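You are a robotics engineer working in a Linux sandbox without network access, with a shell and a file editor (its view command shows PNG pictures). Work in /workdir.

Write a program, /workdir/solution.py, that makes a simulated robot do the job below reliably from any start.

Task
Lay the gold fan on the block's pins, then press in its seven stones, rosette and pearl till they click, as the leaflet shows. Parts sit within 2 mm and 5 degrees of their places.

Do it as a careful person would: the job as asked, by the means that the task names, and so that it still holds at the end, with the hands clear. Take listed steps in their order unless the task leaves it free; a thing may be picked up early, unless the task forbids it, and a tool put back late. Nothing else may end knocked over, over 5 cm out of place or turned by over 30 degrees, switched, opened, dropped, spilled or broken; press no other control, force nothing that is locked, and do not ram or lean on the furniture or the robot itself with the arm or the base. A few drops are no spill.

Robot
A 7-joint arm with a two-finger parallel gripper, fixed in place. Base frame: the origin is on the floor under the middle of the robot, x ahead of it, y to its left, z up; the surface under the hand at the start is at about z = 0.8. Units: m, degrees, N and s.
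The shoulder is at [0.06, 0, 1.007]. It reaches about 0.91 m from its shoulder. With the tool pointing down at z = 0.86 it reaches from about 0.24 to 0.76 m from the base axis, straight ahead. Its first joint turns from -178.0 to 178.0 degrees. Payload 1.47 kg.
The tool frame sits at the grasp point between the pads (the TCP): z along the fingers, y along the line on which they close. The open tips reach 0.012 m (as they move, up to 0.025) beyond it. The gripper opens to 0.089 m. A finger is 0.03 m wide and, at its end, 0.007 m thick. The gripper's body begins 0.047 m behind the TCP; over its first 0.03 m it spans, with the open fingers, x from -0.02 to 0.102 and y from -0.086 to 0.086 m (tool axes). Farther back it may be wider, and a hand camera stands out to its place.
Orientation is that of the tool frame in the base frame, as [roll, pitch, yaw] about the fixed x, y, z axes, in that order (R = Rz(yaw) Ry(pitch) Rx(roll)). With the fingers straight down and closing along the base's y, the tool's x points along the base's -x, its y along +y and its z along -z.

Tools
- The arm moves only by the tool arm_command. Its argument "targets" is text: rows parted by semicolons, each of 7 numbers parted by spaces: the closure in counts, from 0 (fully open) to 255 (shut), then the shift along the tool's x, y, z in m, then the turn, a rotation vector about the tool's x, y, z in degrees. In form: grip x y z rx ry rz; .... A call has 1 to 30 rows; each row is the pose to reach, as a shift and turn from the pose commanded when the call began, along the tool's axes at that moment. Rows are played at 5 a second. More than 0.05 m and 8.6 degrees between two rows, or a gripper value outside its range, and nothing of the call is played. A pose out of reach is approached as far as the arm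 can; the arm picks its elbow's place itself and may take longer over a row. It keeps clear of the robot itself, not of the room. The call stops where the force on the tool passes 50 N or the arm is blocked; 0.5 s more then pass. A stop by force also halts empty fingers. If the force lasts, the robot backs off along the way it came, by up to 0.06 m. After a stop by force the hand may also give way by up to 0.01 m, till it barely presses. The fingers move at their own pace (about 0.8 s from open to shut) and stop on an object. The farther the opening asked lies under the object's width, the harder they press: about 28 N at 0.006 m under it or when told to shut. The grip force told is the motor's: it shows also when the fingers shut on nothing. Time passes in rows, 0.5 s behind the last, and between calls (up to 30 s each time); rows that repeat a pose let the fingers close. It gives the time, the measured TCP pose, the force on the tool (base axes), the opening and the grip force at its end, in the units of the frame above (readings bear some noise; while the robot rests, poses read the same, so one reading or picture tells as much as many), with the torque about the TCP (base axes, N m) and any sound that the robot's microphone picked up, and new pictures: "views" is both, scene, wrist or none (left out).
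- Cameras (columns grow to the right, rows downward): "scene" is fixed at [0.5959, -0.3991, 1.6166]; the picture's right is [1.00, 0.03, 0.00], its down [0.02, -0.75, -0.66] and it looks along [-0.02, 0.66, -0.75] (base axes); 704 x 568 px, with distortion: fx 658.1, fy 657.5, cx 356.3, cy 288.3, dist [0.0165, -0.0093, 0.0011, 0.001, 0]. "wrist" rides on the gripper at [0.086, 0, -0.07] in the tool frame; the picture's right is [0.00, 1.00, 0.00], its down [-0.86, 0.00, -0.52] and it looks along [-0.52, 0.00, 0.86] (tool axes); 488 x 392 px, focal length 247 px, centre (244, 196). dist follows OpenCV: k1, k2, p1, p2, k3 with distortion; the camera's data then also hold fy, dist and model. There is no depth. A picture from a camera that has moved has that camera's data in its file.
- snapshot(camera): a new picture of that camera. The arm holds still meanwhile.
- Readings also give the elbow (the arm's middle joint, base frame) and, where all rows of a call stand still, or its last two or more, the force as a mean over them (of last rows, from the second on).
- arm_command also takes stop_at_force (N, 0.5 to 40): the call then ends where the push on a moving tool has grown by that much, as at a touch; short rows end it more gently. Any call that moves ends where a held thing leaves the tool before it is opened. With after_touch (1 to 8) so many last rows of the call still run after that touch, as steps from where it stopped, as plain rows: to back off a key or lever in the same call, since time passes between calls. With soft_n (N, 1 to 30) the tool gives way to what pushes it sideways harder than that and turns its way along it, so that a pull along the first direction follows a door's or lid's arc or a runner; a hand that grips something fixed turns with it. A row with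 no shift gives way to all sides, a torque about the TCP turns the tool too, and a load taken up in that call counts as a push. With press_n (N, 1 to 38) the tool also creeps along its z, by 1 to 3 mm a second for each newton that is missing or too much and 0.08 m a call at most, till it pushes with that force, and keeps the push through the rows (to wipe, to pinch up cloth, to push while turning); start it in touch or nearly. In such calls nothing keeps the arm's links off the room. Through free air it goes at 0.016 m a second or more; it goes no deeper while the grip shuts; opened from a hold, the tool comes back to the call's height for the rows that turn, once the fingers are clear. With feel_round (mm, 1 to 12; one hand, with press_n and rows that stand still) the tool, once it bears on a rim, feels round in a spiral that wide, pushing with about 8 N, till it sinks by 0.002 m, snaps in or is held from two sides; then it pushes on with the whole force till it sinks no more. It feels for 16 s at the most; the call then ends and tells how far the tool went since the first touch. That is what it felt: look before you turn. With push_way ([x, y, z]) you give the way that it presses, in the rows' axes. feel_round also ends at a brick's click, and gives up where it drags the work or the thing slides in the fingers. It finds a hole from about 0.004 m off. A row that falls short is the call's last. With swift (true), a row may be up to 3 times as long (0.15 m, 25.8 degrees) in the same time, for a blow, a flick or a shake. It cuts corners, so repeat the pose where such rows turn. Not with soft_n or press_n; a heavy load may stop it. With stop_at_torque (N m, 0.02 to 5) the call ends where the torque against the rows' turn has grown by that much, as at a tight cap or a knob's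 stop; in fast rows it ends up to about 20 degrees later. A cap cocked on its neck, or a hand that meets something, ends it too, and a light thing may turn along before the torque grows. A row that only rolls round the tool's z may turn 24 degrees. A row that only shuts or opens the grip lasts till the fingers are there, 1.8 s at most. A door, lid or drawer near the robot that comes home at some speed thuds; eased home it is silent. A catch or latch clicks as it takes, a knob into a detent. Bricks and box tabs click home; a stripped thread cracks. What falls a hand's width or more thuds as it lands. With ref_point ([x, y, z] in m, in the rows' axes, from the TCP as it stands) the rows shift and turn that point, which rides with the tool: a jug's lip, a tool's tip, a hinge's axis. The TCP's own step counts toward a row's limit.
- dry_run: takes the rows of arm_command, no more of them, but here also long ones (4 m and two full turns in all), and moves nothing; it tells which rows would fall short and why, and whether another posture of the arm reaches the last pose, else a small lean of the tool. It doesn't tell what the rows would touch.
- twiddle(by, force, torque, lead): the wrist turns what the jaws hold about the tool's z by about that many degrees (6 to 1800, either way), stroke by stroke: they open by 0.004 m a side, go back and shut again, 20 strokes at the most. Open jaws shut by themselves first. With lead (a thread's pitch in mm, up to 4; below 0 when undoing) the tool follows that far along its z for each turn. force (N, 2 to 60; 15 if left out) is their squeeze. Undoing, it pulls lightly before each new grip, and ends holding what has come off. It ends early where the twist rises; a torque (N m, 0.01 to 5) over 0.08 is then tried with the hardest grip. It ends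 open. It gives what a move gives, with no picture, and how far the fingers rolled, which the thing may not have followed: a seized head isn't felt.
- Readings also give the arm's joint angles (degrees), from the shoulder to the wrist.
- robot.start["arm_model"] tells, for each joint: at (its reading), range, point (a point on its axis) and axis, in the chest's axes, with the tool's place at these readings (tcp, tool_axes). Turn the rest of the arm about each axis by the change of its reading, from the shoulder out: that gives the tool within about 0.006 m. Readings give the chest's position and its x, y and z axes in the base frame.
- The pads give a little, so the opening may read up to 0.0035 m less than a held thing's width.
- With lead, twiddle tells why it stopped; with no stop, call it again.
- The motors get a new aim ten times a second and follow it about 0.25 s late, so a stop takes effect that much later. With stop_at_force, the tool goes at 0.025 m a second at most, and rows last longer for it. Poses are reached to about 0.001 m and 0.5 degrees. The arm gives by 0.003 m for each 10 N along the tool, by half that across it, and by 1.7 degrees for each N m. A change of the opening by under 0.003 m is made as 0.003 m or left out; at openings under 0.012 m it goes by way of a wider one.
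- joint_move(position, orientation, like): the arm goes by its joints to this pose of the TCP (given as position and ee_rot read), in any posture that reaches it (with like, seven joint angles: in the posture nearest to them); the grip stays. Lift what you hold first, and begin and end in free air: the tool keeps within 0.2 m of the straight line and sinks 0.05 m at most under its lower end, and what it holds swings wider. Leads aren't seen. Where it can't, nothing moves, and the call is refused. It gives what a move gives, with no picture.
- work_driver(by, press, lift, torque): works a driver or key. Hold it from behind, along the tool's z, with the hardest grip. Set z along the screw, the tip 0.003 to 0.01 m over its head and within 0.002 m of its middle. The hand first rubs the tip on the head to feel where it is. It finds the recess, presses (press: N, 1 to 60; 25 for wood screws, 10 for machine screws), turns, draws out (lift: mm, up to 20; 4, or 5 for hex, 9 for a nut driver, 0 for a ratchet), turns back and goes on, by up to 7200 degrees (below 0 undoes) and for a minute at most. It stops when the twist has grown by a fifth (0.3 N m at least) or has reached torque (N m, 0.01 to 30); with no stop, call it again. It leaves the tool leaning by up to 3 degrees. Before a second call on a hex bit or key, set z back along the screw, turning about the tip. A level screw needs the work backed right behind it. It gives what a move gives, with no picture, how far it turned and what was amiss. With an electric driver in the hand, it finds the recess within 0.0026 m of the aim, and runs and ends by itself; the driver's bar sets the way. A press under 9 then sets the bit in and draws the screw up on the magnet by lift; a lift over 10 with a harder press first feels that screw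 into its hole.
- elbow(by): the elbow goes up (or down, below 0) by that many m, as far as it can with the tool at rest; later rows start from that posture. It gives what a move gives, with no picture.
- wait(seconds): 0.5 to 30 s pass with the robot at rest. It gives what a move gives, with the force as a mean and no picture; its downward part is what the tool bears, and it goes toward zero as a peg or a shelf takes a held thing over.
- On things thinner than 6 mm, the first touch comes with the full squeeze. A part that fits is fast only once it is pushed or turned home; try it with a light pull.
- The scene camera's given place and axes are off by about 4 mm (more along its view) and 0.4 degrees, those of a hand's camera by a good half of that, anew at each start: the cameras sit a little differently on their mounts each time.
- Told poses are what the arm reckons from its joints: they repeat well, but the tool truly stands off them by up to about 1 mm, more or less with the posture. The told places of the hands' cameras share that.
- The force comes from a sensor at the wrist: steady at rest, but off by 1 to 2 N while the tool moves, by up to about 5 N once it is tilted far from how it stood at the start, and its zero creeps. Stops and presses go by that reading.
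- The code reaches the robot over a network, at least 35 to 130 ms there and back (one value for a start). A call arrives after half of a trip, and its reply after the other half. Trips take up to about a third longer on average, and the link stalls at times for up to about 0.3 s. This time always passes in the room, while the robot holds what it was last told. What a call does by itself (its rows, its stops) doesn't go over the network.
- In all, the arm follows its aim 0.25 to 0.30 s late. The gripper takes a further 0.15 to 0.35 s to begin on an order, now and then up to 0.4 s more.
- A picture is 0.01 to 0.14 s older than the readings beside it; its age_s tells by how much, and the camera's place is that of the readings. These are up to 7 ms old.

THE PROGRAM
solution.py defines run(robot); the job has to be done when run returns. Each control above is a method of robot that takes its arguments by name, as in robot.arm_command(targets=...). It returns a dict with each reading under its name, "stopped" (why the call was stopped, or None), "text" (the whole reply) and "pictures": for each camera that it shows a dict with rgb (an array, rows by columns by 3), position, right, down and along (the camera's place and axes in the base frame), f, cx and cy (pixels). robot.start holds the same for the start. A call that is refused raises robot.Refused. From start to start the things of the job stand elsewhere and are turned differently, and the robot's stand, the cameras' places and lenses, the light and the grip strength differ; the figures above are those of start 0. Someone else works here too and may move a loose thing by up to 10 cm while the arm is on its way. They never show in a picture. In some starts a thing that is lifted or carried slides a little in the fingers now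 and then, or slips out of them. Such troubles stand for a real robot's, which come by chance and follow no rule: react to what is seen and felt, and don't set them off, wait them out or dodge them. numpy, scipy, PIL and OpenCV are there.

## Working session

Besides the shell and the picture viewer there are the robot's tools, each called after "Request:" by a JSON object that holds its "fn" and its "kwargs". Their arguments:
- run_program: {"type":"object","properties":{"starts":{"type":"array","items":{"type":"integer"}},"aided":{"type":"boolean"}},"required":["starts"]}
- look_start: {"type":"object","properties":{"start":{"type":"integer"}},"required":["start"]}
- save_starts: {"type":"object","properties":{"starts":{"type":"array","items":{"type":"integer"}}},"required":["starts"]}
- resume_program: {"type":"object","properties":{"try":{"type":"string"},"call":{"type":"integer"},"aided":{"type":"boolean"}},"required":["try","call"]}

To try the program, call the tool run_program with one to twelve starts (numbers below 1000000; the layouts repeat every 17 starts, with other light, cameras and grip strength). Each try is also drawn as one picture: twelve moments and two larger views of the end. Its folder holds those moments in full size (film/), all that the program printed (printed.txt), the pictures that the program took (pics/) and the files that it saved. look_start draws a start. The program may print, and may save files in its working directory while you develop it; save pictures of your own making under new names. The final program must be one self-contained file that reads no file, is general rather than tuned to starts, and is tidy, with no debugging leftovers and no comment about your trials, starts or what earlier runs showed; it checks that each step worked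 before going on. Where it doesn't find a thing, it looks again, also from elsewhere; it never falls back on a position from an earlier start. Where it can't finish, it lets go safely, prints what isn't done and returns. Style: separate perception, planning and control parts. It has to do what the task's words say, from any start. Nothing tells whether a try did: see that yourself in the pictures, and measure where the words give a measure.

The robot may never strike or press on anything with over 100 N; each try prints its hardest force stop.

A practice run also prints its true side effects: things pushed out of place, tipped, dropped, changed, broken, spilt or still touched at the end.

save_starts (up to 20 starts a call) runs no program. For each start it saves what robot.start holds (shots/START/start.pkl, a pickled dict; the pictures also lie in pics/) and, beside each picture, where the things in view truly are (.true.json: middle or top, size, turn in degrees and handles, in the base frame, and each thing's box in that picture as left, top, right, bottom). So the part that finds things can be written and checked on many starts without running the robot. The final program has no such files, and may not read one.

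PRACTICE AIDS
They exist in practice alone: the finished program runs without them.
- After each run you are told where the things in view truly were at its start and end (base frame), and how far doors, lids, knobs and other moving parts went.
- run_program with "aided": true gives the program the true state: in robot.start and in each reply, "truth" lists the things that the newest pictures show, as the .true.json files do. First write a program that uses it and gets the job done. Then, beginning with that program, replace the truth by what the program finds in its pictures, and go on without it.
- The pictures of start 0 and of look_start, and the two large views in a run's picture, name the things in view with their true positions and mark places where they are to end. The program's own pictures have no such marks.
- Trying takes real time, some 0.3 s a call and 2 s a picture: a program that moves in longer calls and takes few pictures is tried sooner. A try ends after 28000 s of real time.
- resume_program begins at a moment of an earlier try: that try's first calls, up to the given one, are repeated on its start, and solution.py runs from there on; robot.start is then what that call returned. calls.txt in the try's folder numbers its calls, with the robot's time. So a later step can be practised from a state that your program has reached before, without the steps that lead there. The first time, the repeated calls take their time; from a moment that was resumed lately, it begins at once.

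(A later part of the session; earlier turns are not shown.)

Request:
{"fn": "run_program", "kwargs": {"starts": [300,301,302,303,304,305,306,307,308,309,310,311]}}

```text
start 300: the program ran to its end; ended at 390 s after 211 calls; force stops 0; side effects: none; picture: runs/037_start300/film.png
truly, at the start (base frame, m): fan setting middle [0.3, 0.459, 0.807], turned -75.0 degrees; green stone middle [0.572, 0.217, 0.81], turned 77.0 degrees; blue stone middle [0.677, 0.134, 0.807], turned 109.0 degrees; purple stone middle [0.569, 0.086, 0.808], turned -4.0 degrees; red stone middle [0.538, 0.25, 0.811], turned 99.0 degrees; purple stone middle [0.458, 0.284, 0.811], turned 98.0 degrees; blue stone middle [0.623, 0.092, 0.807], turned -52.0 degrees; green stone middle [0.414, 0.358, 0.807], turned 157.0 degrees; rosette middle [0.528, 0.146, 0.806], turned 14.0 degrees; pearl middle [0.507, 0.274, 0.81], turned -16.0 degrees
truly, at the end (base frame, m): fan setting middle [0.438, 0.495, 0.827], turned -45.0 degrees; green stone middle [0.397, 0.524, 0.83], turned 70.0 degrees; blue stone middle [0.473, 0.475, 0.83], turned 179.0 degrees; purple stone middle [0.44, 0.526, 0.831], turned -48.0 degrees; red stone middle [0.458, 0.514, 0.831], turned -144.0 degrees; purple stone middle [0.47, 0.496, 0.831], turned -174.0 degrees; blue stone middle [0.418, 0.529, 0.83], turned -74.0 degrees; green stone middle [0.467, 0.454, 0.83], turned 176.0 degrees; rosette middle [0.421, 0.477, 0.834], turned -45.0 degrees; pearl middle [0.421, 0.477, 0.844], turned 76.0 degrees; leaflet middle [0.724, 0.335, 0.933], turned -45.0 degrees; clamp nut middle [0.17, 0.785, 0.877], turned -45.0 degrees; pouring funnel middle [0.103, 0.742, 0.893], turned -45.0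 degrees
truly, parts that move: left low cupboard door turns from 0 (shut) to 108 (open) degrees: 0 at the start, 0 to 0 on the way, 0 at the end; right low cupboard door turns from 0 (shut) to 108 (open) degrees: 0 at the start, 0 to 0 on the way, 0 at the end
Done: the fan lies on its pins and all nine parts are pressed home.

start 301: the program ran to its end; ended at 468 s after 240 calls; force stops 0; side effects: none; picture: runs/037_start301/film.png
truly, at the start (base frame, m): fan setting middle [0.266, 0.232, 0.807], turned -174.0 degrees; green stone middle [0.515, -0.001, 0.807], turned 6.0 degrees; blue stone middle [0.341, 0.401, 0.807], turned 40.0 degrees; purple stone middle [0.582, -0.042, 0.808], turned 1.0 degrees; red stone middle [0.53, 0.137, 0.811], turned 93.0 degrees; purple stone middle [0.489, 0.4, 0.808], turned 175.0 degrees; blue stone middle [0.437, 0.076, 0.807], turned -102.0 degrees; green stone middle [0.653, -0.004, 0.807], turned -62.0 degrees; rosette middle [0.71, -0.024, 0.806], turned 132.0 degrees; pearl middle [0.692, 0.018, 0.807], turned -167.0 degrees; leaflet middle [0.719, 0.197, 0.933], turned -44.0 degrees
truly, at the end (base frame, m): fan setting middle [0.438, 0.352, 0.827], turned -45.0 degrees; green stone middle [0.467, 0.312, 0.83], turned 90.0 degrees; blue stone middle [0.472, 0.333, 0.83], turned 126.0 degrees; purple stone middle [0.439, 0.384, 0.831], turned -19.0 degrees; red stone middle [0.457, 0.372, 0.831], turned -175.0 degrees; purple stone middle [0.469, 0.354, 0.831], turned -164.0 degrees; blue stone middle [0.418, 0.387, 0.83], turned -120.0 degrees; green stone middle [0.397, 0.382, 0.83], turned -43.0 degrees; rosette middle [0.42, 0.335, 0.834], turned -105.0 degrees; pearl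 middle [0.42, 0.335, 0.844], turned -15.0 degrees; leaflet middle [0.719, 0.197, 0.933], turned -44.0 degrees
truly, parts that move: left low cupboard door turns from 0 (shut) to 108 (open) degrees: 0 at the start, 0 to 0 on the way, 0 at the end; right low cupboard door turns from 0 (shut) to 108 (open) degrees: 0 at the start, 0 to 0 on the way, 0 at the end
Trouble: the red stone is not where it was.
Done: the fan lies on its pins and all nine parts are pressed home.

start 302: the program ran to its end; ended at 462 s after 226 calls; force stops 0; side effects: none; picture: runs/037_start302/film.png
truly, at the start (base frame, m): fan setting middle [0.341, 0.481, 0.807], turned 173.0 degrees; green stone middle [0.519, 0.316, 0.81], turned -95.0 degrees; blue stone middle [0.408, 0.302, 0.807], turned 157.0 degrees; purple stone middle [0.553, 0.286, 0.811], turned -14.0 degrees; red stone middle [0.698, 0.139, 0.808], turned -112.0 degrees; purple stone middle [0.632, 0.139, 0.808], turned 156.0 degrees; blue stone middle [0.657, 0.223, 0.807], turned 49.0 degrees; green stone middle [0.452, 0.367, 0.81], turned -113.0 degrees; rosette middle [0.522, 0.209, 0.806], turned -122.0 degrees; pearl middle [0.404, 0.36, 0.808], turned 176.0 degrees
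truly, at the end (base frame, m): fan setting middle [0.438, 0.565, 0.827], turned -45.0 degrees; green stone middle [0.397, 0.595, 0.83], turned -112.0 degrees; blue stone middle [0.473, 0.545, 0.83], turned 64.0 degrees; purple stone middle [0.439, 0.597, 0.831], turned 84.0 degrees; red stone middle [0.458, 0.585, 0.831], turned -43.0 degrees; purple stone middle [0.469, 0.567, 0.831], turned -95.0 degrees; blue stone middle [0.418, 0.6, 0.83], turned 40.0 degrees; green stone middle [0.467, 0.525, 0.83], turned -99.0 degrees; rosette middle [0.421, 0.548, 0.834], turned -15.0 degrees; pearl middle [0.421, 0.548, 0.844], turned -91.0 degrees; leaflet middle [0.709, 0.407, 0.933], turned -46.0 degrees; clamp nut middle [0.17, 0.856, 0.877], turned -45.0 degrees; pouring funnel middle [0.103, 0.812, 0.893], turned -45.0 degrees
truly, parts that move: left low cupboard door turns from 0 (shut) to 108 (open) degrees: 0 at the start, 0 to 0 on the way, 0 at the end; right low cupboard door turns from 0 (shut) to 108 (open) degrees: 0 at the start, 0 to 0 on the way, 0 at the end
Done: the fan lies on its pins and all nine parts are pressed home.

start 303: the program ran to its end; ended at 423 s after 227 calls; force stops 0; side effects: none; picture: runs/037_start303/film.png
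truly, at the start (base frame, m): fan setting middle [0.285, 0.336, 0.807], turned -155.0 degrees; green stone middle [0.518, 0.123, 0.81], turned -39.0 degrees; blue stone middle [0.744, -0.02, 0.807], turned -77.0 degrees; purple stone middle [0.658, -0.01, 0.808], turned 58.0 degrees; red stone middle [0.484, 0.047, 0.808], turned 89.0 degrees; purple stone middle [0.533, 0.007, 0.808], turned -159.0 degrees; blue stone middle [0.591, 0.042, 0.81], turned 26.0 degrees; green stone middle [0.374, 0.292, 0.807], turned 120.0 degrees; rosette middle [0.471, 0.229, 0.808], turned -1.0 degrees; pearl middle [0.582, -0.053, 0.807], turned -147.0 degrees; pouring funnel middle [0.103, 0.6, 0.893], turned -45.0 degrees; clamp nut middle [0.17, 0.643, 0.877], turned -45.0 degrees; mould table middle [-0.039, 0.583, 0.907], turned -45.0 degrees
truly, at the end (base frame, m): fan setting middle [0.438, 0.352, 0.827], turned -45.0 degrees; green stone middle [0.397, 0.382, 0.83], turned -28.0 degrees; blue stone middle [0.418, 0.387, 0.83], turned 28.0 degrees; purple stone middle [0.44, 0.384, 0.831], turned 25.0 degrees; red stone middle [0.458, 0.372, 0.831], turned -166.0 degrees; purple stone middle [0.47, 0.354, 0.831], turned -36.0 degrees; blue stone middle [0.473, 0.333, 0.83], turned 101.0 degrees; green stone middle [0.467, 0.312, 0.83], turned 147.0 degrees; rosette middle [0.421, 0.335, 0.834], turned -14.0 degrees; pearl middle [0.421, 0.335, 0.844], turned 126.0 degrees; leaflet middle [0.724, 0.193, 0.933], turned -45.0 degrees; clamp nut middle [0.17, 0.643, 0.877], turned -45.0 degrees; pouring funnel middle [0.103, 0.6, 0.893], turned -45.0 degrees
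truly, parts that move: left low cupboard door turns from 0 (shut) to 108 (open) degrees: 0 at the start, 0 to 0 on the way, 0 at the end; right low cupboard door turns from 0 (shut) to 108 (open) degrees: 0 at the start, 0 to 0 on the way, 0 at the end
Done: the fan lies on its pins and all nine parts are pressed home.

start 304: the program ran to its end; ended at 441 s after 216 calls; force stops 0; side effects: none; picture: runs/037_start304/film.png
truly, at the start (base frame, m): fan setting middle [0.282, 0.428, 0.807], turned 126.0 degrees; green stone middle [0.59, 0.097, 0.807], turned 119.0 degrees; blue stone middle [0.365, 0.218, 0.807], turned 75.0 degrees; purple stone middle [0.638, 0.124, 0.808], turned -73.0 degrees; red stone middle [0.42, 0.323, 0.811], turned 58.0 degrees; purple stone middle [0.621, 0.179, 0.808], turned 2.0 degrees; blue stone middle [0.421, 0.174, 0.807], turned -34.0 degrees; green stone middle [0.509, 0.277, 0.81], turned -133.0 degrees; rosette middle [0.353, 0.338, 0.806], turned 57.0 degrees; pearl middle [0.469, 0.268, 0.81], turned 172.0 degrees; leaflet middle [0.639, 0.351, 0.933], turned -46.0 degrees
truly, at the end (base frame, m): fan setting middle [0.367, 0.494, 0.827], turned -45.0 degrees; green stone middle [0.326, 0.524, 0.83], turned 128.0 degrees; blue stone middle [0.401, 0.475, 0.83], turned 0.0 degrees; purple stone middle [0.368, 0.526, 0.831], turned 79.0 degrees; red stone middle [0.386, 0.514, 0.831], turned 175.0 degrees; purple stone middle [0.398, 0.496, 0.831], turned -175.0 degrees; blue stone middle [0.347, 0.529, 0.83], turned -68.0 degrees; green stone middle [0.396, 0.454, 0.83], turned -65.0 degrees; rosette middle [0.349, 0.477, 0.834], turned 74.0 degrees; pearl middle [0.349, 0.477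, 0.844], turned -70.0 degrees; leaflet middle [0.639, 0.351, 0.933], turned -46.0 degrees; clamp nut middle [0.099, 0.785, 0.877], turned -45.0 degrees; pouring funnel middle [0.032, 0.742, 0.893], turned -45.0 degrees
truly, parts that move: left low cupboard door turns from 0 (shut) to 108 (open) degrees: 0 at the start, 0 to 0 on the way, 0 at the end; right low cupboard door turns from 0 (shut) to 108 (open) degrees: 0 at the start, 0 to 0 on the way, 0 at the end
Done: the fan lies on its pins and all nine parts are pressed home.

start 305: the program ran to its end; ended at 405 s after 228 calls; force stops 0; side effects: none; picture: runs/037_start305/film.png
truly, at the start (base frame, m): fan setting middle [0.232, 0.404, 0.807], turned -17.0 degrees; green stone middle [0.48, 0.181, 0.81], turned 117.0 degrees; blue stone middle [0.433, 0.12, 0.809], turned -7.0 degrees; purple stone middle [0.62, 0.012, 0.808], turned -7.0 degrees; red stone middle [0.618, 0.072, 0.808], turned -57.0 degrees; purple stone middle [0.375, 0.294, 0.808], turned 18.0 degrees; blue stone middle [0.527, 0.08, 0.81], turned 142.0 degrees; green stone middle [0.468, 0.253, 0.81], turned -137.0 degrees; rosette middle [0.427, 0.201, 0.809], turned -117.0 degrees; pearl middle [0.426, 0.264, 0.81], turned 83.0 degrees; leaflet middle [0.653, 0.264, 0.933], turned -45.0 degrees
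truly, at the end (base frame, m): fan setting middle [0.367, 0.424, 0.827], turned -45.0 degrees; green stone middle [0.326, 0.453, 0.83], turned 115.0 degrees; blue stone middle [0.402, 0.404, 0.83], turned 32.0 degrees; purple stone middle [0.368, 0.456, 0.831], turned -41.0 degrees; red stone middle [0.387, 0.444, 0.831], turned 72.0 degrees; purple stone middle [0.398, 0.426, 0.831], turned 75.0 degrees; blue stone middle [0.347, 0.459, 0.83], turned 121.0 degrees; green stone middle [0.396, 0.383, 0.83], turned -50.0 degrees; rosette middle [0.35, 0.407, 0.834], turned -14.0 degrees; pearl middle [0.35, 0.407, 0.844], turned -148.0 degrees; leaflet middle [0.653, 0.264, 0.933], turned -45.0 degrees; clamp nut middle [0.099, 0.714, 0.877], turned -45.0 degrees; pouring funnel middle [0.032, 0.671, 0.893], turned -45.0 degrees
truly, parts that move: left low cupboard door turns from 0 (shut) to 108 (open) degrees: 0 at the start, 0 to 0 on the way, 0 at the end; right low cupboard door turns from 0 (shut) to 108 (open) degrees: 0 at the start, 0 to 0 on the way, 0 at the end
Done: the fan lies on its pins and all nine parts are pressed home.

start 306: the program ran to its end; ended at 452 s after 245 calls; force stops 0; side effects: none; picture: runs/037_start306/film.png
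truly, at the start (base frame, m): fan setting middle [0.453, 0.337, 0.807], turned 142.0 degrees; green stone middle [0.533, 0.274, 0.807], turned 145.0 degrees; blue stone middle [0.71, 0.008, 0.809], turned 30.0 degrees; purple stone middle [0.526, 0.164, 0.808], turned 24.0 degrees; red stone middle [0.547, 0.24, 0.808], turned 131.0 degrees; purple stone middle [0.668, 0.07, 0.811], turned 106.0 degrees; blue stone middle [0.702, 0.145, 0.81], turned 46.0 degrees; green stone middle [0.734, -0.03, 0.807], turned -108.0 degrees; rosette middle [0.727, 0.081, 0.809], turned 105.0 degrees; pearl middle [0.663, 0.16, 0.81], turned -28.0 degrees
truly, at the end (base frame, m): fan setting middle [0.545, 0.388, 0.827], turned -45.0 degrees; green stone middle [0.574, 0.348, 0.83], turned -170.0 degrees; blue stone middle [0.525, 0.423, 0.83], turned 21.0 degrees; purple stone middle [0.576, 0.39, 0.831], turned 130.0 degrees; red stone middle [0.564, 0.408, 0.831], turned 171.0 degrees; purple stone middle [0.546, 0.42, 0.831], turned 75.0 degrees; blue stone middle [0.579, 0.368, 0.83], turned 139.0 degrees; green stone middle [0.504, 0.417, 0.83], turned -86.0 degrees; rosette middle [0.528, 0.371, 0.834], turned -134.0 degrees; pearl middle [0.528, 0.371, 0.844], turned -61.0 degrees; leaflet middle [0.83, 0.229, 0.933], turned -45.0 degrees; clamp nut middle [0.276, 0.679, 0.877], turned -45.0 degrees; pouring funnel middle [0.209, 0.636, 0.893], turned -45.0 degrees
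truly, parts that move: left low cupboard door turns from 0 (shut) to 108 (open) degrees: 0 at the start, 0 to 0 on the way, 0 at the end; right low cupboard door turns from 0 (shut) to 108 (open) degrees: 0 at the start, 0 to 0 on the way, 0 at the end
Done: the fan lies on its pins and all nine parts are pressed home.

start 307: the program ran to its end; ended at 465 s after 239 calls; force stops 0; side effects: none; picture: runs/037_start307/film.png
truly, at the start (base frame, m): fan setting middle [0.431, 0.565, 0.807], turned -23.0 degrees; green stone middle [0.695, 0.033, 0.807], turned -55.0 degrees; blue stone middle [0.434, 0.338, 0.807], turned 33.0 degrees; purple stone middle [0.695, 0.22, 0.811], turned -36.0 degrees; red stone middle [0.746, 0.056, 0.808], turned -33.0 degrees; purple stone middle [0.681, 0.269, 0.808], turned 4.0 degrees; blue stone middle [0.527, 0.354, 0.807], turned 8.0 degrees; green stone middle [0.624, 0.294, 0.81], turned 49.0 degrees; rosette middle [0.81, 0.069, 0.806], turned -60.0 degrees; pearl middle [0.607, 0.26, 0.81], turned 68.0 degrees; pouring funnel middle [0.209, 0.706, 0.893], turned -45.0 degrees
truly, at the end (base frame, m): fan setting middle [0.544, 0.458, 0.827], turned -45.0 degrees; green stone middle [0.503, 0.488, 0.83], turned -26.0 degrees; blue stone middle [0.524, 0.493, 0.83], turned -20.0 degrees; purple stone middle [0.545, 0.49, 0.831], turned -78.0 degrees; red stone middle [0.563, 0.478, 0.831], turned 71.0 degrees; purple stone middle [0.575, 0.46, 0.831], turned -136.0 degrees; blue stone middle [0.579, 0.439, 0.83], turned 53.0 degrees; green stone middle [0.573, 0.418, 0.83], turned 143.0 degrees; rosette middle [0.527, 0.441, 0.834], turned -13.0 degrees; pearl middle [0.527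, 0.441, 0.844], turned 17.0 degrees; leaflet middle [0.83, 0.299, 0.933], turned -45.0 degrees; clamp nut middle [0.276, 0.749, 0.877], turned -45.0 degrees; pouring funnel middle [0.209, 0.706, 0.893], turned -45.0 degrees
truly, parts that move: left low cupboard door turns from 0 (shut) to 108 (open) degrees: 0 at the start, 0 to 0 on the way, 0 at the end; right low cupboard door turns from 0 (shut) to 108 (open) degrees: 0 at the start, 0 to 0 on the way, 0 at the end
Done: the fan lies on its pins and all nine parts are pressed home.

start 308: the program ran to its end; ended at 423 s after 212 calls; force stops 0; side effects: none; picture: runs/037_start308/film.png
truly, at the start (base frame, m): fan setting middle [0.327, 0.51, 0.807], turned 89.0 degrees; green stone middle [0.535, 0.322, 0.81], turned -71.0 degrees; blue stone middle [0.555, 0.352, 0.81], turned 131.0 degrees; purple stone middle [0.683, 0.1, 0.808], turned -78.0 degrees; red stone middle [0.742, 0.094, 0.808], turned 73.0 degrees; purple stone middle [0.539, 0.181, 0.808], turned 141.0 degrees; blue stone middle [0.713, 0.135, 0.807], turned -43.0 degrees; green stone middle [0.444, 0.418, 0.807], turned 149.0 degrees; rosette middle [0.39, 0.369, 0.806], turned 140.0 degrees; pearl middle [0.509, 0.249, 0.807], turned 124.0 degrees; pouring funnel middle [0.138, 0.777, 0.893], turned -45.0 degrees; clamp nut middle [0.205, 0.82, 0.877], turned -45.0 degrees; mould table middle [-0.004, 0.76, 0.907], turned -45.0 degrees
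truly, at the end (base frame, m): fan setting middle [0.473, 0.53, 0.827], turned -45.0 degrees; green stone middle [0.433, 0.559, 0.83], turned -86.0 degrees; blue stone middle [0.508, 0.51, 0.83], turned 83.0 degrees; purple stone middle [0.475, 0.561, 0.831], turned 57.0 degrees; red stone middle [0.493, 0.55, 0.831], turned -163.0 degrees; purple stone middle [0.505, 0.531, 0.831], turned -114.0 degrees; blue stone middle [0.454, 0.565, 0.83], turned -64.0 degrees; green stone middle [0.502, 0.489, 0.83], turned -170.0 degrees; rosette middle [0.456, 0.513, 0.834], turned -133.0 degrees; pearl middle [0.456, 0.513, 0.844], turned -159.0 degrees; leaflet middle [0.746, 0.371, 0.933], turned -47.0 degrees; clamp nut middle [0.205, 0.82, 0.877], turned -45.0 degrees; pouring funnel middle [0.138, 0.777, 0.893], turned -45.0 degrees
truly, parts that move: left low cupboard door turns from 0 (shut) to 108 (open) degrees: 0 at the start, 0 to 0 on the way, 0 at the end; right low cupboard door turns from 0 (shut) to 108 (open) degrees: 0 at the start, 0 to 0 on the way, 0 at the end
Done: the fan lies on its pins and all nine parts are pressed home.

start 309: the program ran to its end; ended at 400 s after 209 calls; force stops 0; side effects: none; picture: runs/037_start309/film.png
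truly, at the start (base frame, m): fan setting middle [0.347, 0.493, 0.807], turned 100.0 degrees; green stone middle [0.45, 0.301, 0.807], turned -149.0 degrees; blue stone middle [0.779, 0.104, 0.807], turned 2.0 degrees; purple stone middle [0.577, 0.268, 0.811], turned 162.0 degrees; red stone middle [0.669, 0.219, 0.811], turned 32.0 degrees; purple stone middle [0.515, 0.367, 0.808], turned 5.0 degrees; blue stone middle [0.485, 0.393, 0.807], turned 127.0 degrees; green stone middle [0.404, 0.397, 0.807], turned -50.0 degrees; rosette middle [0.561, 0.321, 0.809], turned -84.0 degrees; pearl middle [0.542, 0.193, 0.807], turned 116.0 degrees
truly, at the end (base frame, m): fan setting middle [0.509, 0.495, 0.827], turned -45.0 degrees; green stone middle [0.468, 0.524, 0.83], turned -158.0 degrees; blue stone middle [0.489, 0.53, 0.83], turned 167.0 degrees; purple stone middle [0.51, 0.526, 0.831], turned -80.0 degrees; red stone middle [0.528, 0.515, 0.831], turned 149.0 degrees; purple stone middle [0.54, 0.496, 0.831], turned 39.0 degrees; blue stone middle [0.543, 0.475, 0.83], turned 172.0 degrees; green stone middle [0.538, 0.454, 0.83], turned -24.0 degrees; rosette middle [0.491, 0.478, 0.834], turned 15.0 degrees; pearl middle [0.491, 0.478, 0.844], turned -125.0 degrees; leaflet middle [0.787, 0.339, 0.933], turned -46.0 degrees
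truly, parts that move: left low cupboard door turns from 0 (shut) to 108 (open) degrees: 0 at the start, 0 to 0 on the way, 0 at the end; right low cupboard door turns from 0 (shut) to 108 (open) degrees: 0 at the start, 0 to 0 on the way, 0 at the end
Done: the fan lies on its pins and all nine parts are pressed home.

start 310: the program ran to its end; ended at 422 s after 224 calls; force stops 0; side effects: none; picture: runs/037_start310/film.png
truly, at the start (base frame, m): fan setting middle [0.354, 0.511, 0.807], turned -51.0 degrees; green stone middle [0.588, 0.361, 0.807], turned -162.0 degrees; blue stone middle [0.493, 0.422, 0.807], turned 131.0 degrees; purple stone middle [0.528, 0.392, 0.811], turned -87.0 degrees; red stone middle [0.414, 0.352, 0.808], turned -105.0 degrees; purple stone middle [0.576, 0.289, 0.811], turned 138.0 degrees; blue stone middle [0.317, 0.411, 0.807], turned 125.0 degrees; green stone middle [0.5, 0.224, 0.807], turned 129.0 degrees; rosette middle [0.554, 0.185, 0.806], turned 93.0 degrees; pearl middle [0.724, 0.219, 0.807], turned 163.0 degrees; pouring funnel middle [0.138, 0.777, 0.893], turned -45.0 degrees
truly, at the end (base frame, m): fan setting middle [0.473, 0.53, 0.827], turned -45.0 degrees; green stone middle [0.502, 0.49, 0.83], turned -4.0 degrees; blue stone middle [0.508, 0.511, 0.83], turned 158.0 degrees; purple stone middle [0.505, 0.532, 0.831], turned 48.0 degrees; red stone middle [0.493, 0.55, 0.831], turned -24.0 degrees; purple stone middle [0.475, 0.562, 0.831], turned 73.0 degrees; blue stone middle [0.453, 0.565, 0.83], turned 56.0 degrees; green stone middle [0.432, 0.56, 0.83], turned 122.0 degrees; rosette middle [0.456, 0.513, 0.834], turned 44.0 degrees; pearl middle [0.456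, 0.513, 0.844], turned -39.0 degrees; leaflet middle [0.759, 0.37, 0.933], turned -45.0 degrees; clamp nut middle [0.205, 0.82, 0.877], turned -45.0 degrees; pouring funnel middle [0.138, 0.777, 0.893], turned -45.0 degrees
truly, parts that move: left low cupboard door turns from 0 (shut) to 108 (open) degrees: 0 at the start, 0 to 0 on the way, 0 at the end; right low cupboard door turns from 0 (shut) to 108 (open) degrees: 0 at the start, 0 to 0 on the way, 0 at the end
Done: the fan lies on its pins and all nine parts are pressed home.

start 311: the program ran to its end; ended at 444 s after 241 calls; force stops 0; side effects: none; picture: runs/037_start311/film.png
truly, at the start (base frame, m): fan setting middle [0.338, 0.485, 0.807], turned 104.0 degrees; green stone middle [0.583, 0.253, 0.81], turned -117.0 degrees; blue stone middle [0.737, 0.117, 0.81], turned 52.0 degrees; purple stone middle [0.483, 0.41, 0.808], turned 59.0 degrees; red stone middle [0.578, 0.179, 0.808], turned -175.0 degrees; purple stone middle [0.812, 0.104, 0.808], turned -93.0 degrees; blue stone middle [0.447, 0.316, 0.807], turned -40.0 degrees; green stone middle [0.756, 0.027, 0.807], turned 150.0 degrees; rosette middle [0.635, 0.228, 0.809], turned -35.0 degrees; pearl middle [0.75, 0.204, 0.807], turned -165.0 degrees; pouring funnel middle [0.209, 0.706, 0.893], turned -45.0 degrees; mould table middle [0.067, 0.689, 0.907], turned -45.0 degrees; clamp nut middle [0.276, 0.75, 0.877], turned -45.0 degrees
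truly, at the end (base frame, m): fan setting middle [0.544, 0.459, 0.827], turned -45.0 degrees; green stone middle [0.574, 0.418, 0.83], turned -69.0 degrees; blue stone middle [0.525, 0.493, 0.83], turned 33.0 degrees; purple stone middle [0.576, 0.46, 0.831], turned 140.0 degrees; red stone middle [0.564, 0.478, 0.831], turned -82.0 degrees; purple stone middle [0.546, 0.49, 0.831], turned -134.0 degrees; blue stone middle [0.579, 0.439, 0.83], turned 19.0 degrees; green stone middle [0.504, 0.488, 0.83], turned 177.0 degrees; rosette middle [0.527, 0.441, 0.834], turned 47.0 degrees; pearl middle [0.527, 0.441, 0.844], turned -144.0 degrees; leaflet middle [0.83, 0.3, 0.933], turned -45.0 degrees
truly, parts that move: left low cupboard door turns from 0 (shut) to 108 (open) degrees: 0 at the start, 0 to 0 on the way, 0 at the end; right low cupboard door turns from 0 (shut) to 108 (open) degrees: 0 at the start, 0 to 0 on the way, 0 at the end
Done: the fan lies on its pins and all nine parts are pressed home.
```

View /workdir/runs/037_start308/film.png

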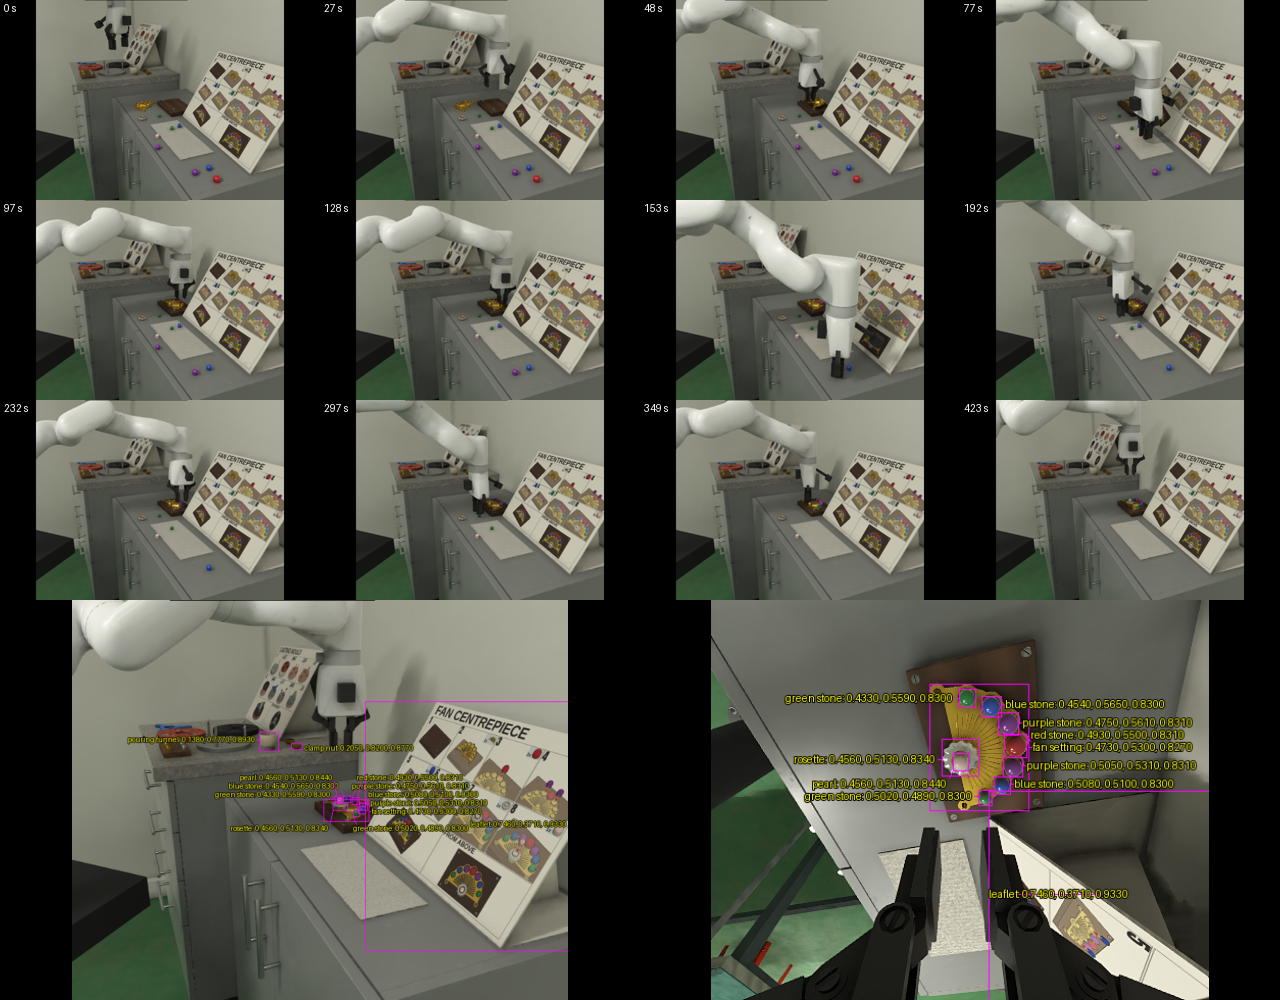

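Request:
{"fn": "run_program", "kwargs": {"starts": [312,313,314,315,316,4317,5318,6319,7320,8321,9322,10323]}}

```text
start 312: the program ran to its end; ended at 429 s after 228 calls; force stops 0; side effects: none; picture: runs/038_start312/film.png
truly, at the start (base frame, m): fan setting middle [0.311, 0.358, 0.807], turned 138.0 degrees; green stone middle [0.52, 0.22, 0.81], turned -40.0 degrees; blue stone middle [0.587, 0.216, 0.809], turned 31.0 degrees; purple stone middle [0.456, 0.3, 0.808], turned -27.0 degrees; red stone middle [0.578, 0.156, 0.811], turned 124.0 degrees; purple stone middle [0.569, 0.043, 0.808], turned 170.0 degrees; blue stone middle [0.716, 0.009, 0.807], turned 143.0 degrees; green stone middle [0.405, 0.317, 0.807], turned -70.0 degrees; rosette middle [0.437, 0.131, 0.806], turned -1.0 degrees; pearl middle [0.669, 0.073, 0.807], turned -10.0 degrees; leaflet middle [0.724, 0.264, 0.933], turned -45.0 degrees
truly, at the end (base frame, m): fan setting middle [0.438, 0.424, 0.827], turned -45.0 degrees; green stone middle [0.397, 0.453, 0.83], turned -31.0 degrees; blue stone middle [0.472, 0.404, 0.83], turned -168.0 degrees; purple stone middle [0.469, 0.425, 0.831], turned -151.0 degrees; red stone middle [0.457, 0.444, 0.831], turned -133.0 degrees; purple stone middle [0.439, 0.455, 0.831], turned 131.0 degrees; blue stone middle [0.418, 0.459, 0.83], turned 133.0 degrees; green stone middle [0.467, 0.383, 0.83], turned -42.0 degrees; rosette middle [0.42, 0.407, 0.834], turned 75.0 degrees; pearl middle [0.42, 0.407, 0.844], turned 106.0 degrees; leaflet middle [0.724, 0.264, 0.933], turned -45.0 degrees
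truly, parts that move: left low cupboard door turns from 0 (shut) to 108 (open) degrees: 0 at the start, 0 to 0 on the way, 0 at the end; right low cupboard door turns from 0 (shut) to 108 (open) degrees: 0 at the start, 0 to 0 on the way, 0 at the end
Done: the fan lies on its pins and all nine parts are pressed home.

start 313: the program ran to its end; ended at 395 s after 209 calls; force stops 0; side effects: none; picture: runs/038_start313/film.png
truly, at the start (base frame, m): fan setting middle [0.258, 0.365, 0.807], turned -147.0 degrees; green stone middle [0.44, 0.208, 0.807], turned 78.0 degrees; blue stone middle [0.398, 0.195, 0.807], turned 101.0 degrees; purple stone middle [0.704, 0.027, 0.808], turned -46.0 degrees; red stone middle [0.62, 0.036, 0.811], turned -42.0 degrees; purple stone middle [0.393, 0.296, 0.808], turned 141.0 degrees; blue stone middle [0.528, 0.054, 0.81], turned -113.0 degrees; green stone middle [0.398, 0.254, 0.807], turned -69.0 degrees; rosette middle [0.475, 0.16, 0.809], turned -81.0 degrees; pearl middle [0.559, 0.125, 0.81], turned 177.0 degrees
truly, at the end (base frame, m): fan setting middle [0.438, 0.352, 0.827], turned -45.0 degrees; green stone middle [0.397, 0.382, 0.83], turned 68.0 degrees; blue stone middle [0.472, 0.333, 0.83], turned 153.0 degrees; purple stone middle [0.439, 0.384, 0.831], turned -151.0 degrees; red stone middle [0.457, 0.372, 0.831], turned 64.0 degrees; purple stone middle [0.469, 0.354, 0.831], turned -151.0 degrees; blue stone middle [0.418, 0.387, 0.83], turned -127.0 degrees; green stone middle [0.467, 0.312, 0.83], turned -36.0 degrees; rosette middle [0.42, 0.335, 0.834], turned 16.0 degrees; pearl middle [0.42, 0.335, 0.844], turned 157.0 degrees; leaflet middle [0.724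, 0.193, 0.933], turned -45.0 degrees
truly, parts that move: left low cupboard door turns from 0 (shut) to 108 (open) degrees: 0 at the start, 0 to 0 on the way, 0 at the end; right low cupboard door turns from 0 (shut) to 108 (open) degrees: 0 at the start, 0 to 0 on the way, 0 at the end
Done: the fan lies on its pins and all nine parts are pressed home.

start 314: the program ran to its end; ended at 429 s after 235 calls; force stops 0; side effects: none; picture: runs/038_start314/film.png
truly, at the start (base frame, m): fan setting middle [0.314, 0.535, 0.807], turned -103.0 degrees; green stone middle [0.584, 0.115, 0.81], turned 163.0 degrees; blue stone middle [0.428, 0.3, 0.807], turned 137.0 degrees; purple stone middle [0.421, 0.351, 0.808], turned -150.0 degrees; red stone middle [0.606, 0.147, 0.811], turned -79.0 degrees; purple stone middle [0.479, 0.247, 0.811], turned 40.0 degrees; blue stone middle [0.625, 0.186, 0.807], turned -81.0 degrees; green stone middle [0.46, 0.319, 0.807], turned -53.0 degrees; rosette middle [0.535, 0.21, 0.809], turned -57.0 degrees; pearl middle [0.453, 0.151, 0.807], turned -152.0 degrees
truly, at the end (base frame, m): fan setting middle [0.438, 0.424, 0.827], turned -45.0 degrees; green stone middle [0.397, 0.453, 0.83], turned 178.0 degrees; blue stone middle [0.472, 0.404, 0.83], turned -165.0 degrees; purple stone middle [0.469, 0.426, 0.831], turned -78.0 degrees; red stone middle [0.457, 0.444, 0.831], turned -51.0 degrees; purple stone middle [0.439, 0.456, 0.831], turned -18.0 degrees; blue stone middle [0.418, 0.459, 0.83], turned -162.0 degrees; green stone middle [0.467, 0.383, 0.83], turned -73.0 degrees; rosette middle [0.42, 0.407, 0.834], turned 104.0 degrees; pearl middle [0.42, 0.407, 0.844],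 turned -58.0 degrees; leaflet middle [0.724, 0.264, 0.933], turned -45.0 degrees; clamp nut middle [0.17, 0.714, 0.877], turned -45.0 degrees; pouring funnel middle [0.103, 0.671, 0.893], turned -45.0 degrees
truly, parts that move: right low cupboard door turns from 0 (shut) to 108 (open) degrees: 0 at the start, 0 to 0 on the way, 0 at the end; left low cupboard door turns from 0 (shut) to 108 (open) degrees: 0 at the start, 0 to 0 on the way, 0 at the end
Trouble: the purple stone is not where it was.
Trouble: the arm stopped in row 8: the held thing left the tool.
Done: the fan lies on its pins and all nine parts are pressed home.

start 315: the program ran to its end; ended at 460 s after 240 calls; force stops 0; side effects: none; picture: runs/038_start315/film.png
truly, at the start (base frame, m): fan setting middle [0.328, 0.338, 0.807], turned -47.0 degrees; green stone middle [0.624, 0.062, 0.807], turned 25.0 degrees; blue stone middle [0.353, 0.521, 0.807], turned -99.0 degrees; purple stone middle [0.592, 0.116, 0.811], turned -35.0 degrees; red stone middle [0.283, 0.275, 0.807], turned -20.0 degrees; purple stone middle [0.55, 0.175, 0.811], turned -58.0 degrees; blue stone middle [0.662, 0.03, 0.807], turned -62.0 degrees; green stone middle [0.432, 0.34, 0.807], turned 36.0 degrees; rosette middle [0.534, 0.248, 0.809], turned -39.0 degrees; pearl middle [0.643, 0.17, 0.807], turned 71.0 degrees; leaflet middle [0.724, 0.264, 0.933], turned -45.0 degrees
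truly, at the end (base frame, m): fan setting middle [0.437, 0.424, 0.827], turned -45.0 degrees; green stone middle [0.397, 0.453, 0.83], turned 38.0 degrees; blue stone middle [0.418, 0.458, 0.83], turned 10.0 degrees; purple stone middle [0.439, 0.455, 0.831], turned -80.0 degrees; red stone middle [0.457, 0.443, 0.831], turned 48.0 degrees; purple stone middle [0.469, 0.425, 0.831], turned 46.0 degrees; blue stone middle [0.472, 0.404, 0.83], turned 37.0 degrees; green stone middle [0.467, 0.383, 0.83], turned 56.0 degrees; rosette middle [0.42, 0.407, 0.834], turned 164.0 degrees; pearl middle [0.42, 0.407, 0.844], turned -44.0 degrees; leaflet middle [0.724, 0.264, 0.933], turned -45.0 degrees; clamp nut middle [0.17, 0.714, 0.877], turned -45.0 degrees; pouring funnel middle [0.103, 0.671, 0.893], turned -45.0 degrees
truly, parts that move: left low cupboard door turns from 0 (shut) to 108 (open) degrees: 0 at the start, 0 to 0 on the way, 0 at the end; right low cupboard door turns from 0 (shut) to 108 (open) degrees: 0 at the start, 0 to 0 on the way, 0 at the end
Done: the fan lies on its pins and all nine parts are pressed home.

start 316: the program ran to its end; ended at 437 s after 224 calls; force stops 0; side effects: none; picture: runs/038_start316/film.png
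truly, at the start (base frame, m): fan setting middle [0.366, 0.399, 0.807], turned -19.0 degrees; green stone middle [0.451, 0.213, 0.807], turned 130.0 degrees; blue stone middle [0.661, 0.054, 0.807], turned -19.0 degrees; purple stone middle [0.664, 0.212, 0.809], turned 6.0 degrees; red stone middle [0.511, 0.148, 0.808], turned 153.0 degrees; purple stone middle [0.463, 0.331, 0.808], turned 30.0 degrees; blue stone middle [0.718, 0.087, 0.807], turned -118.0 degrees; green stone middle [0.52, 0.279, 0.81], turned 67.0 degrees; rosette middle [0.473, 0.254, 0.809], turned -139.0 degrees; pearl middle [0.571, 0.199, 0.81], turned -85.0 degrees; pouring funnel middle [0.138, 0.706, 0.893], turned -45.0 degrees
truly, at the end (base frame, m): fan setting middle [0.473, 0.459, 0.827], turned -45.0 degrees; green stone middle [0.432, 0.488, 0.83], turned 123.0 degrees; blue stone middle [0.453, 0.494, 0.83], turned -33.0 degrees; purple stone middle [0.474, 0.491, 0.831], turned 75.0 degrees; red stone middle [0.492, 0.479, 0.831], turned -108.0 degrees; purple stone middle [0.504, 0.461, 0.831], turned 111.0 degrees; blue stone middle [0.508, 0.439, 0.83], turned -50.0 degrees; green stone middle [0.502, 0.418, 0.83], turned 110.0 degrees; rosette middle [0.456, 0.442, 0.834], turned -73.0 degrees; pearl middle [0.456, 0.442, 0.844], turned 9.0 degrees; leaflet middle [0.759, 0.299, 0.933], turned -45.0 degrees; clamp nut middle [0.205, 0.749, 0.877], turned -45.0 degrees; pouring funnel middle [0.138, 0.706, 0.893], turned -45.0 degrees
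truly, parts that move: left low cupboard door turns from 0 (shut) to 108 (open) degrees: 0 at the start, 0 to 0 on the way, 0 at the end; right low cupboard door turns from 0 (shut) to 108 (open) degrees: 0 at the start, 0 to 0 on the way, 0 at the end
Done: the fan lies on its pins and all nine parts are pressed home.

start 4317: the program ran to its end; ended at 440 s after 231 calls; force stops 0; side effects: none; picture: runs/038_start4317/film.png
truly, at the start (base frame, m): fan setting middle [0.232, 0.404, 0.807], turned -17.0 degrees; green stone middle [0.48, 0.181, 0.81], turned 117.0 degrees; blue stone middle [0.433, 0.12, 0.809], turned -7.0 degrees; purple stone middle [0.62, 0.012, 0.808], turned -7.0 degrees; red stone middle [0.618, 0.072, 0.808], turned -57.0 degrees; purple stone middle [0.375, 0.294, 0.808], turned 18.0 degrees; blue stone middle [0.527, 0.08, 0.81], turned 142.0 degrees; green stone middle [0.468, 0.253, 0.81], turned -137.0 degrees; rosette middle [0.427, 0.201, 0.809], turned -117.0 degrees; pearl middle [0.426, 0.264, 0.81], turned 83.0 degrees; leaflet middle [0.653, 0.264, 0.933], turned -45.0 degrees
truly, at the end (base frame, m): fan setting middle [0.367, 0.424, 0.827], turned -45.0 degrees; green stone middle [0.326, 0.453, 0.83], turned 125.0 degrees; blue stone middle [0.402, 0.404, 0.83], turned 34.0 degrees; purple stone middle [0.368, 0.455, 0.831], turned -43.0 degrees; red stone middle [0.386, 0.444, 0.831], turned 78.0 degrees; purple stone middle [0.398, 0.425, 0.831], turned 75.0 degrees; blue stone middle [0.347, 0.459, 0.83], turned -57.0 degrees; green stone middle [0.396, 0.383, 0.83], turned -50.0 degrees; rosette middle [0.35, 0.407, 0.834], turned -13.0 degrees; pearl middle [0.35, 0.407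, 0.844], turned -148.0 degrees; leaflet middle [0.653, 0.264, 0.933], turned -45.0 degrees; clamp nut middle [0.099, 0.714, 0.877], turned -45.0 degrees; pouring funnel middle [0.032, 0.671, 0.893], turned -45.0 degrees
truly, parts that move: left low cupboard door turns from 0 (shut) to 108 (open) degrees: 0 at the start, 0 to 0 on the way, 0 at the end; right low cupboard door turns from 0 (shut) to 108 (open) degrees: 0 at the start, 0 to 0 on the way, 0 at the end
Done: the fan lies on its pins and all nine parts are pressed home.

start 5318: the program ran to its end; ended at 422 s after 226 calls; force stops 0; side effects: none; picture: runs/038_start5318/film.png
truly, at the start (base frame, m): fan setting middle [0.285, 0.336, 0.807], turned -155.0 degrees; green stone middle [0.518, 0.123, 0.81], turned -39.0 degrees; blue stone middle [0.744, -0.02, 0.807], turned -77.0 degrees; purple stone middle [0.658, -0.01, 0.808], turned 58.0 degrees; red stone middle [0.484, 0.047, 0.808], turned 89.0 degrees; purple stone middle [0.533, 0.007, 0.808], turned -159.0 degrees; blue stone middle [0.591, 0.042, 0.81], turned 26.0 degrees; green stone middle [0.374, 0.292, 0.807], turned 120.0 degrees; rosette middle [0.471, 0.229, 0.808], turned -1.0 degrees; pearl middle [0.582, -0.053, 0.807], turned -147.0 degrees; pouring funnel middle [0.103, 0.6, 0.893], turned -45.0 degrees; clamp nut middle [0.17, 0.643, 0.877], turned -45.0 degrees; mould table middle [-0.039, 0.583, 0.907], turned -45.0 degrees
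truly, at the end (base frame, m): fan setting middle [0.439, 0.353, 0.827], turned -45.0 degrees; green stone middle [0.398, 0.382, 0.83], turned -36.0 degrees; blue stone middle [0.419, 0.387, 0.83], turned -76.0 degrees; purple stone middle [0.44, 0.384, 0.831], turned 24.0 degrees; red stone middle [0.458, 0.372, 0.831], turned -166.0 degrees; purple stone middle [0.47, 0.354, 0.831], turned -37.0 degrees; blue stone middle [0.473, 0.333, 0.83], turned 117.0 degrees; green stone middle [0.468, 0.312, 0.83], turned 146.0 degrees; rosette middle [0.421, 0.336, 0.834], turned -14.0 degrees; pearl middle [0.421, 0.336, 0.844], turned 133.0 degrees; leaflet middle [0.724, 0.193, 0.933], turned -45.0 degrees; clamp nut middle [0.17, 0.643, 0.877], turned -45.0 degrees; pouring funnel middle [0.103, 0.6, 0.893], turned -45.0 degrees
truly, parts that move: left low cupboard door turns from 0 (shut) to 108 (open) degrees: 0 at the start, 0 to 0 on the way, 0 at the end; right low cupboard door turns from 0 (shut) to 108 (open) degrees: 0 at the start, 0 to 0 on the way, 0 at the end
Done: the fan lies on its pins and all nine parts are pressed home.

start 6319: the program ran to its end; ended at 457 s after 229 calls; force stops 0; side effects: none; picture: runs/038_start6319/film.png
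truly, at the start (base frame, m): fan setting middle [0.266, 0.232, 0.807], turned -174.0 degrees; green stone middle [0.515, -0.001, 0.807], turned 6.0 degrees; blue stone middle [0.341, 0.401, 0.807], turned 40.0 degrees; purple stone middle [0.582, -0.042, 0.808], turned 1.0 degrees; red stone middle [0.53, 0.137, 0.811], turned 93.0 degrees; purple stone middle [0.489, 0.4, 0.808], turned 175.0 degrees; blue stone middle [0.437, 0.076, 0.807], turned -102.0 degrees; green stone middle [0.653, -0.004, 0.807], turned -62.0 degrees; rosette middle [0.71, -0.024, 0.806], turned 132.0 degrees; pearl middle [0.692, 0.018, 0.807], turned -167.0 degrees; leaflet middle [0.719, 0.197, 0.933], turned -44.0 degrees
truly, at the end (base frame, m): fan setting middle [0.438, 0.353, 0.827], turned -45.0 degrees; green stone middle [0.468, 0.313, 0.83], turned 83.0 degrees; blue stone middle [0.473, 0.334, 0.83], turned 126.0 degrees; purple stone middle [0.44, 0.385, 0.831], turned -31.0 degrees; red stone middle [0.458, 0.373, 0.831], turned -162.0 degrees; purple stone middle [0.47, 0.355, 0.831], turned -164.0 degrees; blue stone middle [0.418, 0.388, 0.83], turned 57.0 degrees; green stone middle [0.398, 0.383, 0.83], turned -36.0 degrees; rosette middle [0.421, 0.336, 0.834], turned -104.0 degrees; pearl middle [0.421, 0.336, 0.844], turned -37.0 degrees; leaflet middle [0.719, 0.197, 0.933], turned -44.0 degrees; clamp nut middle [0.17, 0.643, 0.877], turned -45.0 degrees; pouring funnel middle [0.103, 0.6, 0.893], turned -45.0 degrees
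truly, parts that move: left low cupboard door turns from 0 (shut) to 108 (open) degrees: 0 at the start, 0 to 0 on the way, 0 at the end; right low cupboard door turns from 0 (shut) to 108 (open) degrees: 0 at the start, 0 to 0 on the way, 0 at the end
Done: the fan lies on its pins and all nine parts are pressed home.

start 7320: the program ran to its end; ended at 420 s after 225 calls; force stops 0; side effects: none; picture: runs/038_start7320/film.png
truly, at the start (base frame, m): fan setting middle [0.366, 0.399, 0.807], turned -19.0 degrees; green stone middle [0.451, 0.213, 0.807], turned 130.0 degrees; blue stone middle [0.661, 0.054, 0.807], turned -19.0 degrees; purple stone middle [0.664, 0.212, 0.809], turned 6.0 degrees; red stone middle [0.511, 0.148, 0.808], turned 153.0 degrees; purple stone middle [0.463, 0.331, 0.808], turned 30.0 degrees; blue stone middle [0.718, 0.087, 0.807], turned -118.0 degrees; green stone middle [0.52, 0.279, 0.81], turned 67.0 degrees; rosette middle [0.473, 0.254, 0.809], turned -139.0 degrees; pearl middle [0.571, 0.199, 0.81], turned -85.0 degrees
truly, at the end (base frame, m): fan setting middle [0.473, 0.46, 0.827], turned -45.0 degrees; green stone middle [0.433, 0.489, 0.83], turned 122.0 degrees; blue stone middle [0.453, 0.494, 0.83], turned -34.0 degrees; purple stone middle [0.475, 0.491, 0.831], turned 76.0 degrees; red stone middle [0.493, 0.479, 0.831], turned -108.0 degrees; purple stone middle [0.505, 0.461, 0.831], turned 111.0 degrees; blue stone middle [0.508, 0.44, 0.83], turned -43.0 degrees; green stone middle [0.502, 0.419, 0.83], turned 110.0 degrees; rosette middle [0.456, 0.442, 0.834], turned -74.0 degrees; pearl middle [0.456, 0.442, 0.844], turned 9.0 degrees; leaflet middle [0.759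, 0.299, 0.933], turned -45.0 degrees
truly, parts that move: left low cupboard door turns from 0 (shut) to 108 (open) degrees: 0 at the start, 0 to 0 on the way, 0 at the end; right low cupboard door turns from 0 (shut) to 108 (open) degrees: 0 at the start, 0 to 0 on the way, 0 at the end
Done: the fan lies on its pins and all nine parts are pressed home.

start 8321: the program ran to its end; ended at 387 s after 209 calls; force stops 0; side effects: none; picture: runs/038_start8321/film.png
truly, at the start (base frame, m): fan setting middle [0.314, 0.535, 0.807], turned -103.0 degrees; green stone middle [0.584, 0.115, 0.81], turned 163.0 degrees; blue stone middle [0.428, 0.3, 0.807], turned 137.0 degrees; purple stone middle [0.421, 0.351, 0.808], turned -150.0 degrees; red stone middle [0.606, 0.147, 0.811], turned -79.0 degrees; purple stone middle [0.479, 0.247, 0.811], turned 40.0 degrees; blue stone middle [0.625, 0.186, 0.807], turned -81.0 degrees; green stone middle [0.46, 0.319, 0.807], turned -53.0 degrees; rosette middle [0.535, 0.21, 0.809], turned -57.0 degrees; pearl middle [0.453, 0.151, 0.807], turned -152.0 degrees; leaflet middle [0.724, 0.264, 0.933], turned -45.0 degrees
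truly, at the end (base frame, m): fan setting middle [0.438, 0.424, 0.827], turned -45.0 degrees; green stone middle [0.397, 0.453, 0.83], turned 172.0 degrees; blue stone middle [0.473, 0.404, 0.83], turned -165.0 degrees; purple stone middle [0.47, 0.426, 0.831], turned -80.0 degrees; red stone middle [0.458, 0.444, 0.831], turned -50.0 degrees; purple stone middle [0.44, 0.456, 0.831], turned -21.0 degrees; blue stone middle [0.418, 0.459, 0.83], turned -161.0 degrees; green stone middle [0.467, 0.383, 0.83], turned -71.0 degrees; rosette middle [0.421, 0.407, 0.834], turned 44.0 degrees; pearl middle [0.421, 0.407, 0.844], turned 151.0 degrees; leaflet middle [0.724, 0.264, 0.933], turned -45.0 degrees; pouring funnel middle [0.103, 0.671, 0.893], turned -45.0 degrees
truly, parts that move: right low cupboard door turns from 0 (shut) to 108 (open) degrees: 0 at the start, 0 to 0 on the way, 0 at the end; left low cupboard door turns from 0 (shut) to 108 (open) degrees: 0 at the start, 0 to 0 on the way, 0 at the end
Done: the fan lies on its pins and all nine parts are pressed home.

start 9322: the program ran to its end; ended at 421 s after 226 calls; force stops 0; side effects: none; picture: runs/038_start9322/film.png
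truly, at the start (base frame, m): fan setting middle [0.311, 0.358, 0.807], turned 138.0 degrees; green stone middle [0.52, 0.22, 0.81], turned -40.0 degrees; blue stone middle [0.587, 0.216, 0.809], turned 31.0 degrees; purple stone middle [0.456, 0.3, 0.808], turned -27.0 degrees; red stone middle [0.578, 0.156, 0.811], turned 124.0 degrees; purple stone middle [0.569, 0.043, 0.808], turned 170.0 degrees; blue stone middle [0.716, 0.009, 0.807], turned 143.0 degrees; green stone middle [0.405, 0.317, 0.807], turned -70.0 degrees; rosette middle [0.437, 0.131, 0.806], turned -1.0 degrees; pearl middle [0.669, 0.073, 0.807], turned -10.0 degrees; leaflet middle [0.724, 0.264, 0.933], turned -45.0 degrees
truly, at the end (base frame, m): fan setting middle [0.437, 0.423, 0.827], turned -45.0 degrees; green stone middle [0.397, 0.452, 0.83], turned -31.0 degrees; blue stone middle [0.472, 0.403, 0.83], turned -133.0 degrees; purple stone middle [0.469, 0.425, 0.831], turned 30.0 degrees; red stone middle [0.457, 0.443, 0.831], turned -132.0 degrees; purple stone middle [0.439, 0.455, 0.831], turned 131.0 degrees; blue stone middle [0.418, 0.458, 0.83], turned 133.0 degrees; green stone middle [0.467, 0.382, 0.83], turned -38.0 degrees; rosette middle [0.42, 0.406, 0.834], turned 76.0 degrees; pearl middle [0.42, 0.406, 0.844], turned 127.0 degrees; leaflet middle [0.724, 0.264, 0.933], turned -45.0 degrees; clamp nut middle [0.17, 0.714, 0.877], turned -45.0 degrees; pouring funnel middle [0.103, 0.671, 0.893], turned -45.0 degrees
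truly, parts that move: left low cupboard door turns from 0 (shut) to 108 (open) degrees: 0 at the start, 0 to 0 on the way, 0 at the end; right low cupboard door turns from 0 (shut) to 108 (open) degrees: 0 at the start, 0 to 0 on the way, 0 at the end
Done: the fan lies on its pins and all nine parts are pressed home.

start 10323: the program ran to its end; ended at 433 s after 224 calls; force stops 0; side effects: none; picture: runs/038_start10323/film.png
truly, at the start (base frame, m): fan setting middle [0.354, 0.511, 0.807], turned -51.0 degrees; green stone middle [0.588, 0.361, 0.807], turned -162.0 degrees; blue stone middle [0.493, 0.422, 0.807], turned 131.0 degrees; purple stone middle [0.528, 0.392, 0.811], turned -87.0 degrees; red stone middle [0.414, 0.351, 0.808], turned -105.0 degrees; purple stone middle [0.576, 0.288, 0.811], turned 138.0 degrees; blue stone middle [0.317, 0.411, 0.807], turned 125.0 degrees; green stone middle [0.5, 0.224, 0.807], turned 129.0 degrees; rosette middle [0.554, 0.184, 0.806], turned 93.0 degrees; pearl middle [0.724, 0.219, 0.807], turned 163.0 degrees; leaflet middle [0.759, 0.37, 0.933], turned -45.0 degrees
truly, at the end (base frame, m): fan setting middle [0.473, 0.53, 0.827], turned -45.0 degrees; green stone middle [0.503, 0.49, 0.83], turned -5.0 degrees; blue stone middle [0.508, 0.51, 0.83], turned 147.0 degrees; purple stone middle [0.505, 0.532, 0.831], turned 48.0 degrees; red stone middle [0.493, 0.55, 0.831], turned -24.0 degrees; purple stone middle [0.475, 0.562, 0.831], turned 74.0 degrees; blue stone middle [0.454, 0.565, 0.83], turned 56.0 degrees; green stone middle [0.433, 0.56, 0.83], turned 127.0 degrees; rosette middle [0.456, 0.513, 0.834], turned 46.0 degrees; pearl middle [0.456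, 0.513, 0.844], turned -32.0 degrees; leaflet middle [0.759, 0.37, 0.933], turned -45.0 degrees
truly, parts that move: left low cupboard door turns from 0 (shut) to 108 (open) degrees: 0 at the start, 0 to 0 on the way, 0 at the end; right low cupboard door turns from 0 (shut) to 108 (open) degrees: 0 at the start, 0 to 0 on the way, 0 at the end
Done: the fan lies on its pins and all nine parts are pressed home.
```

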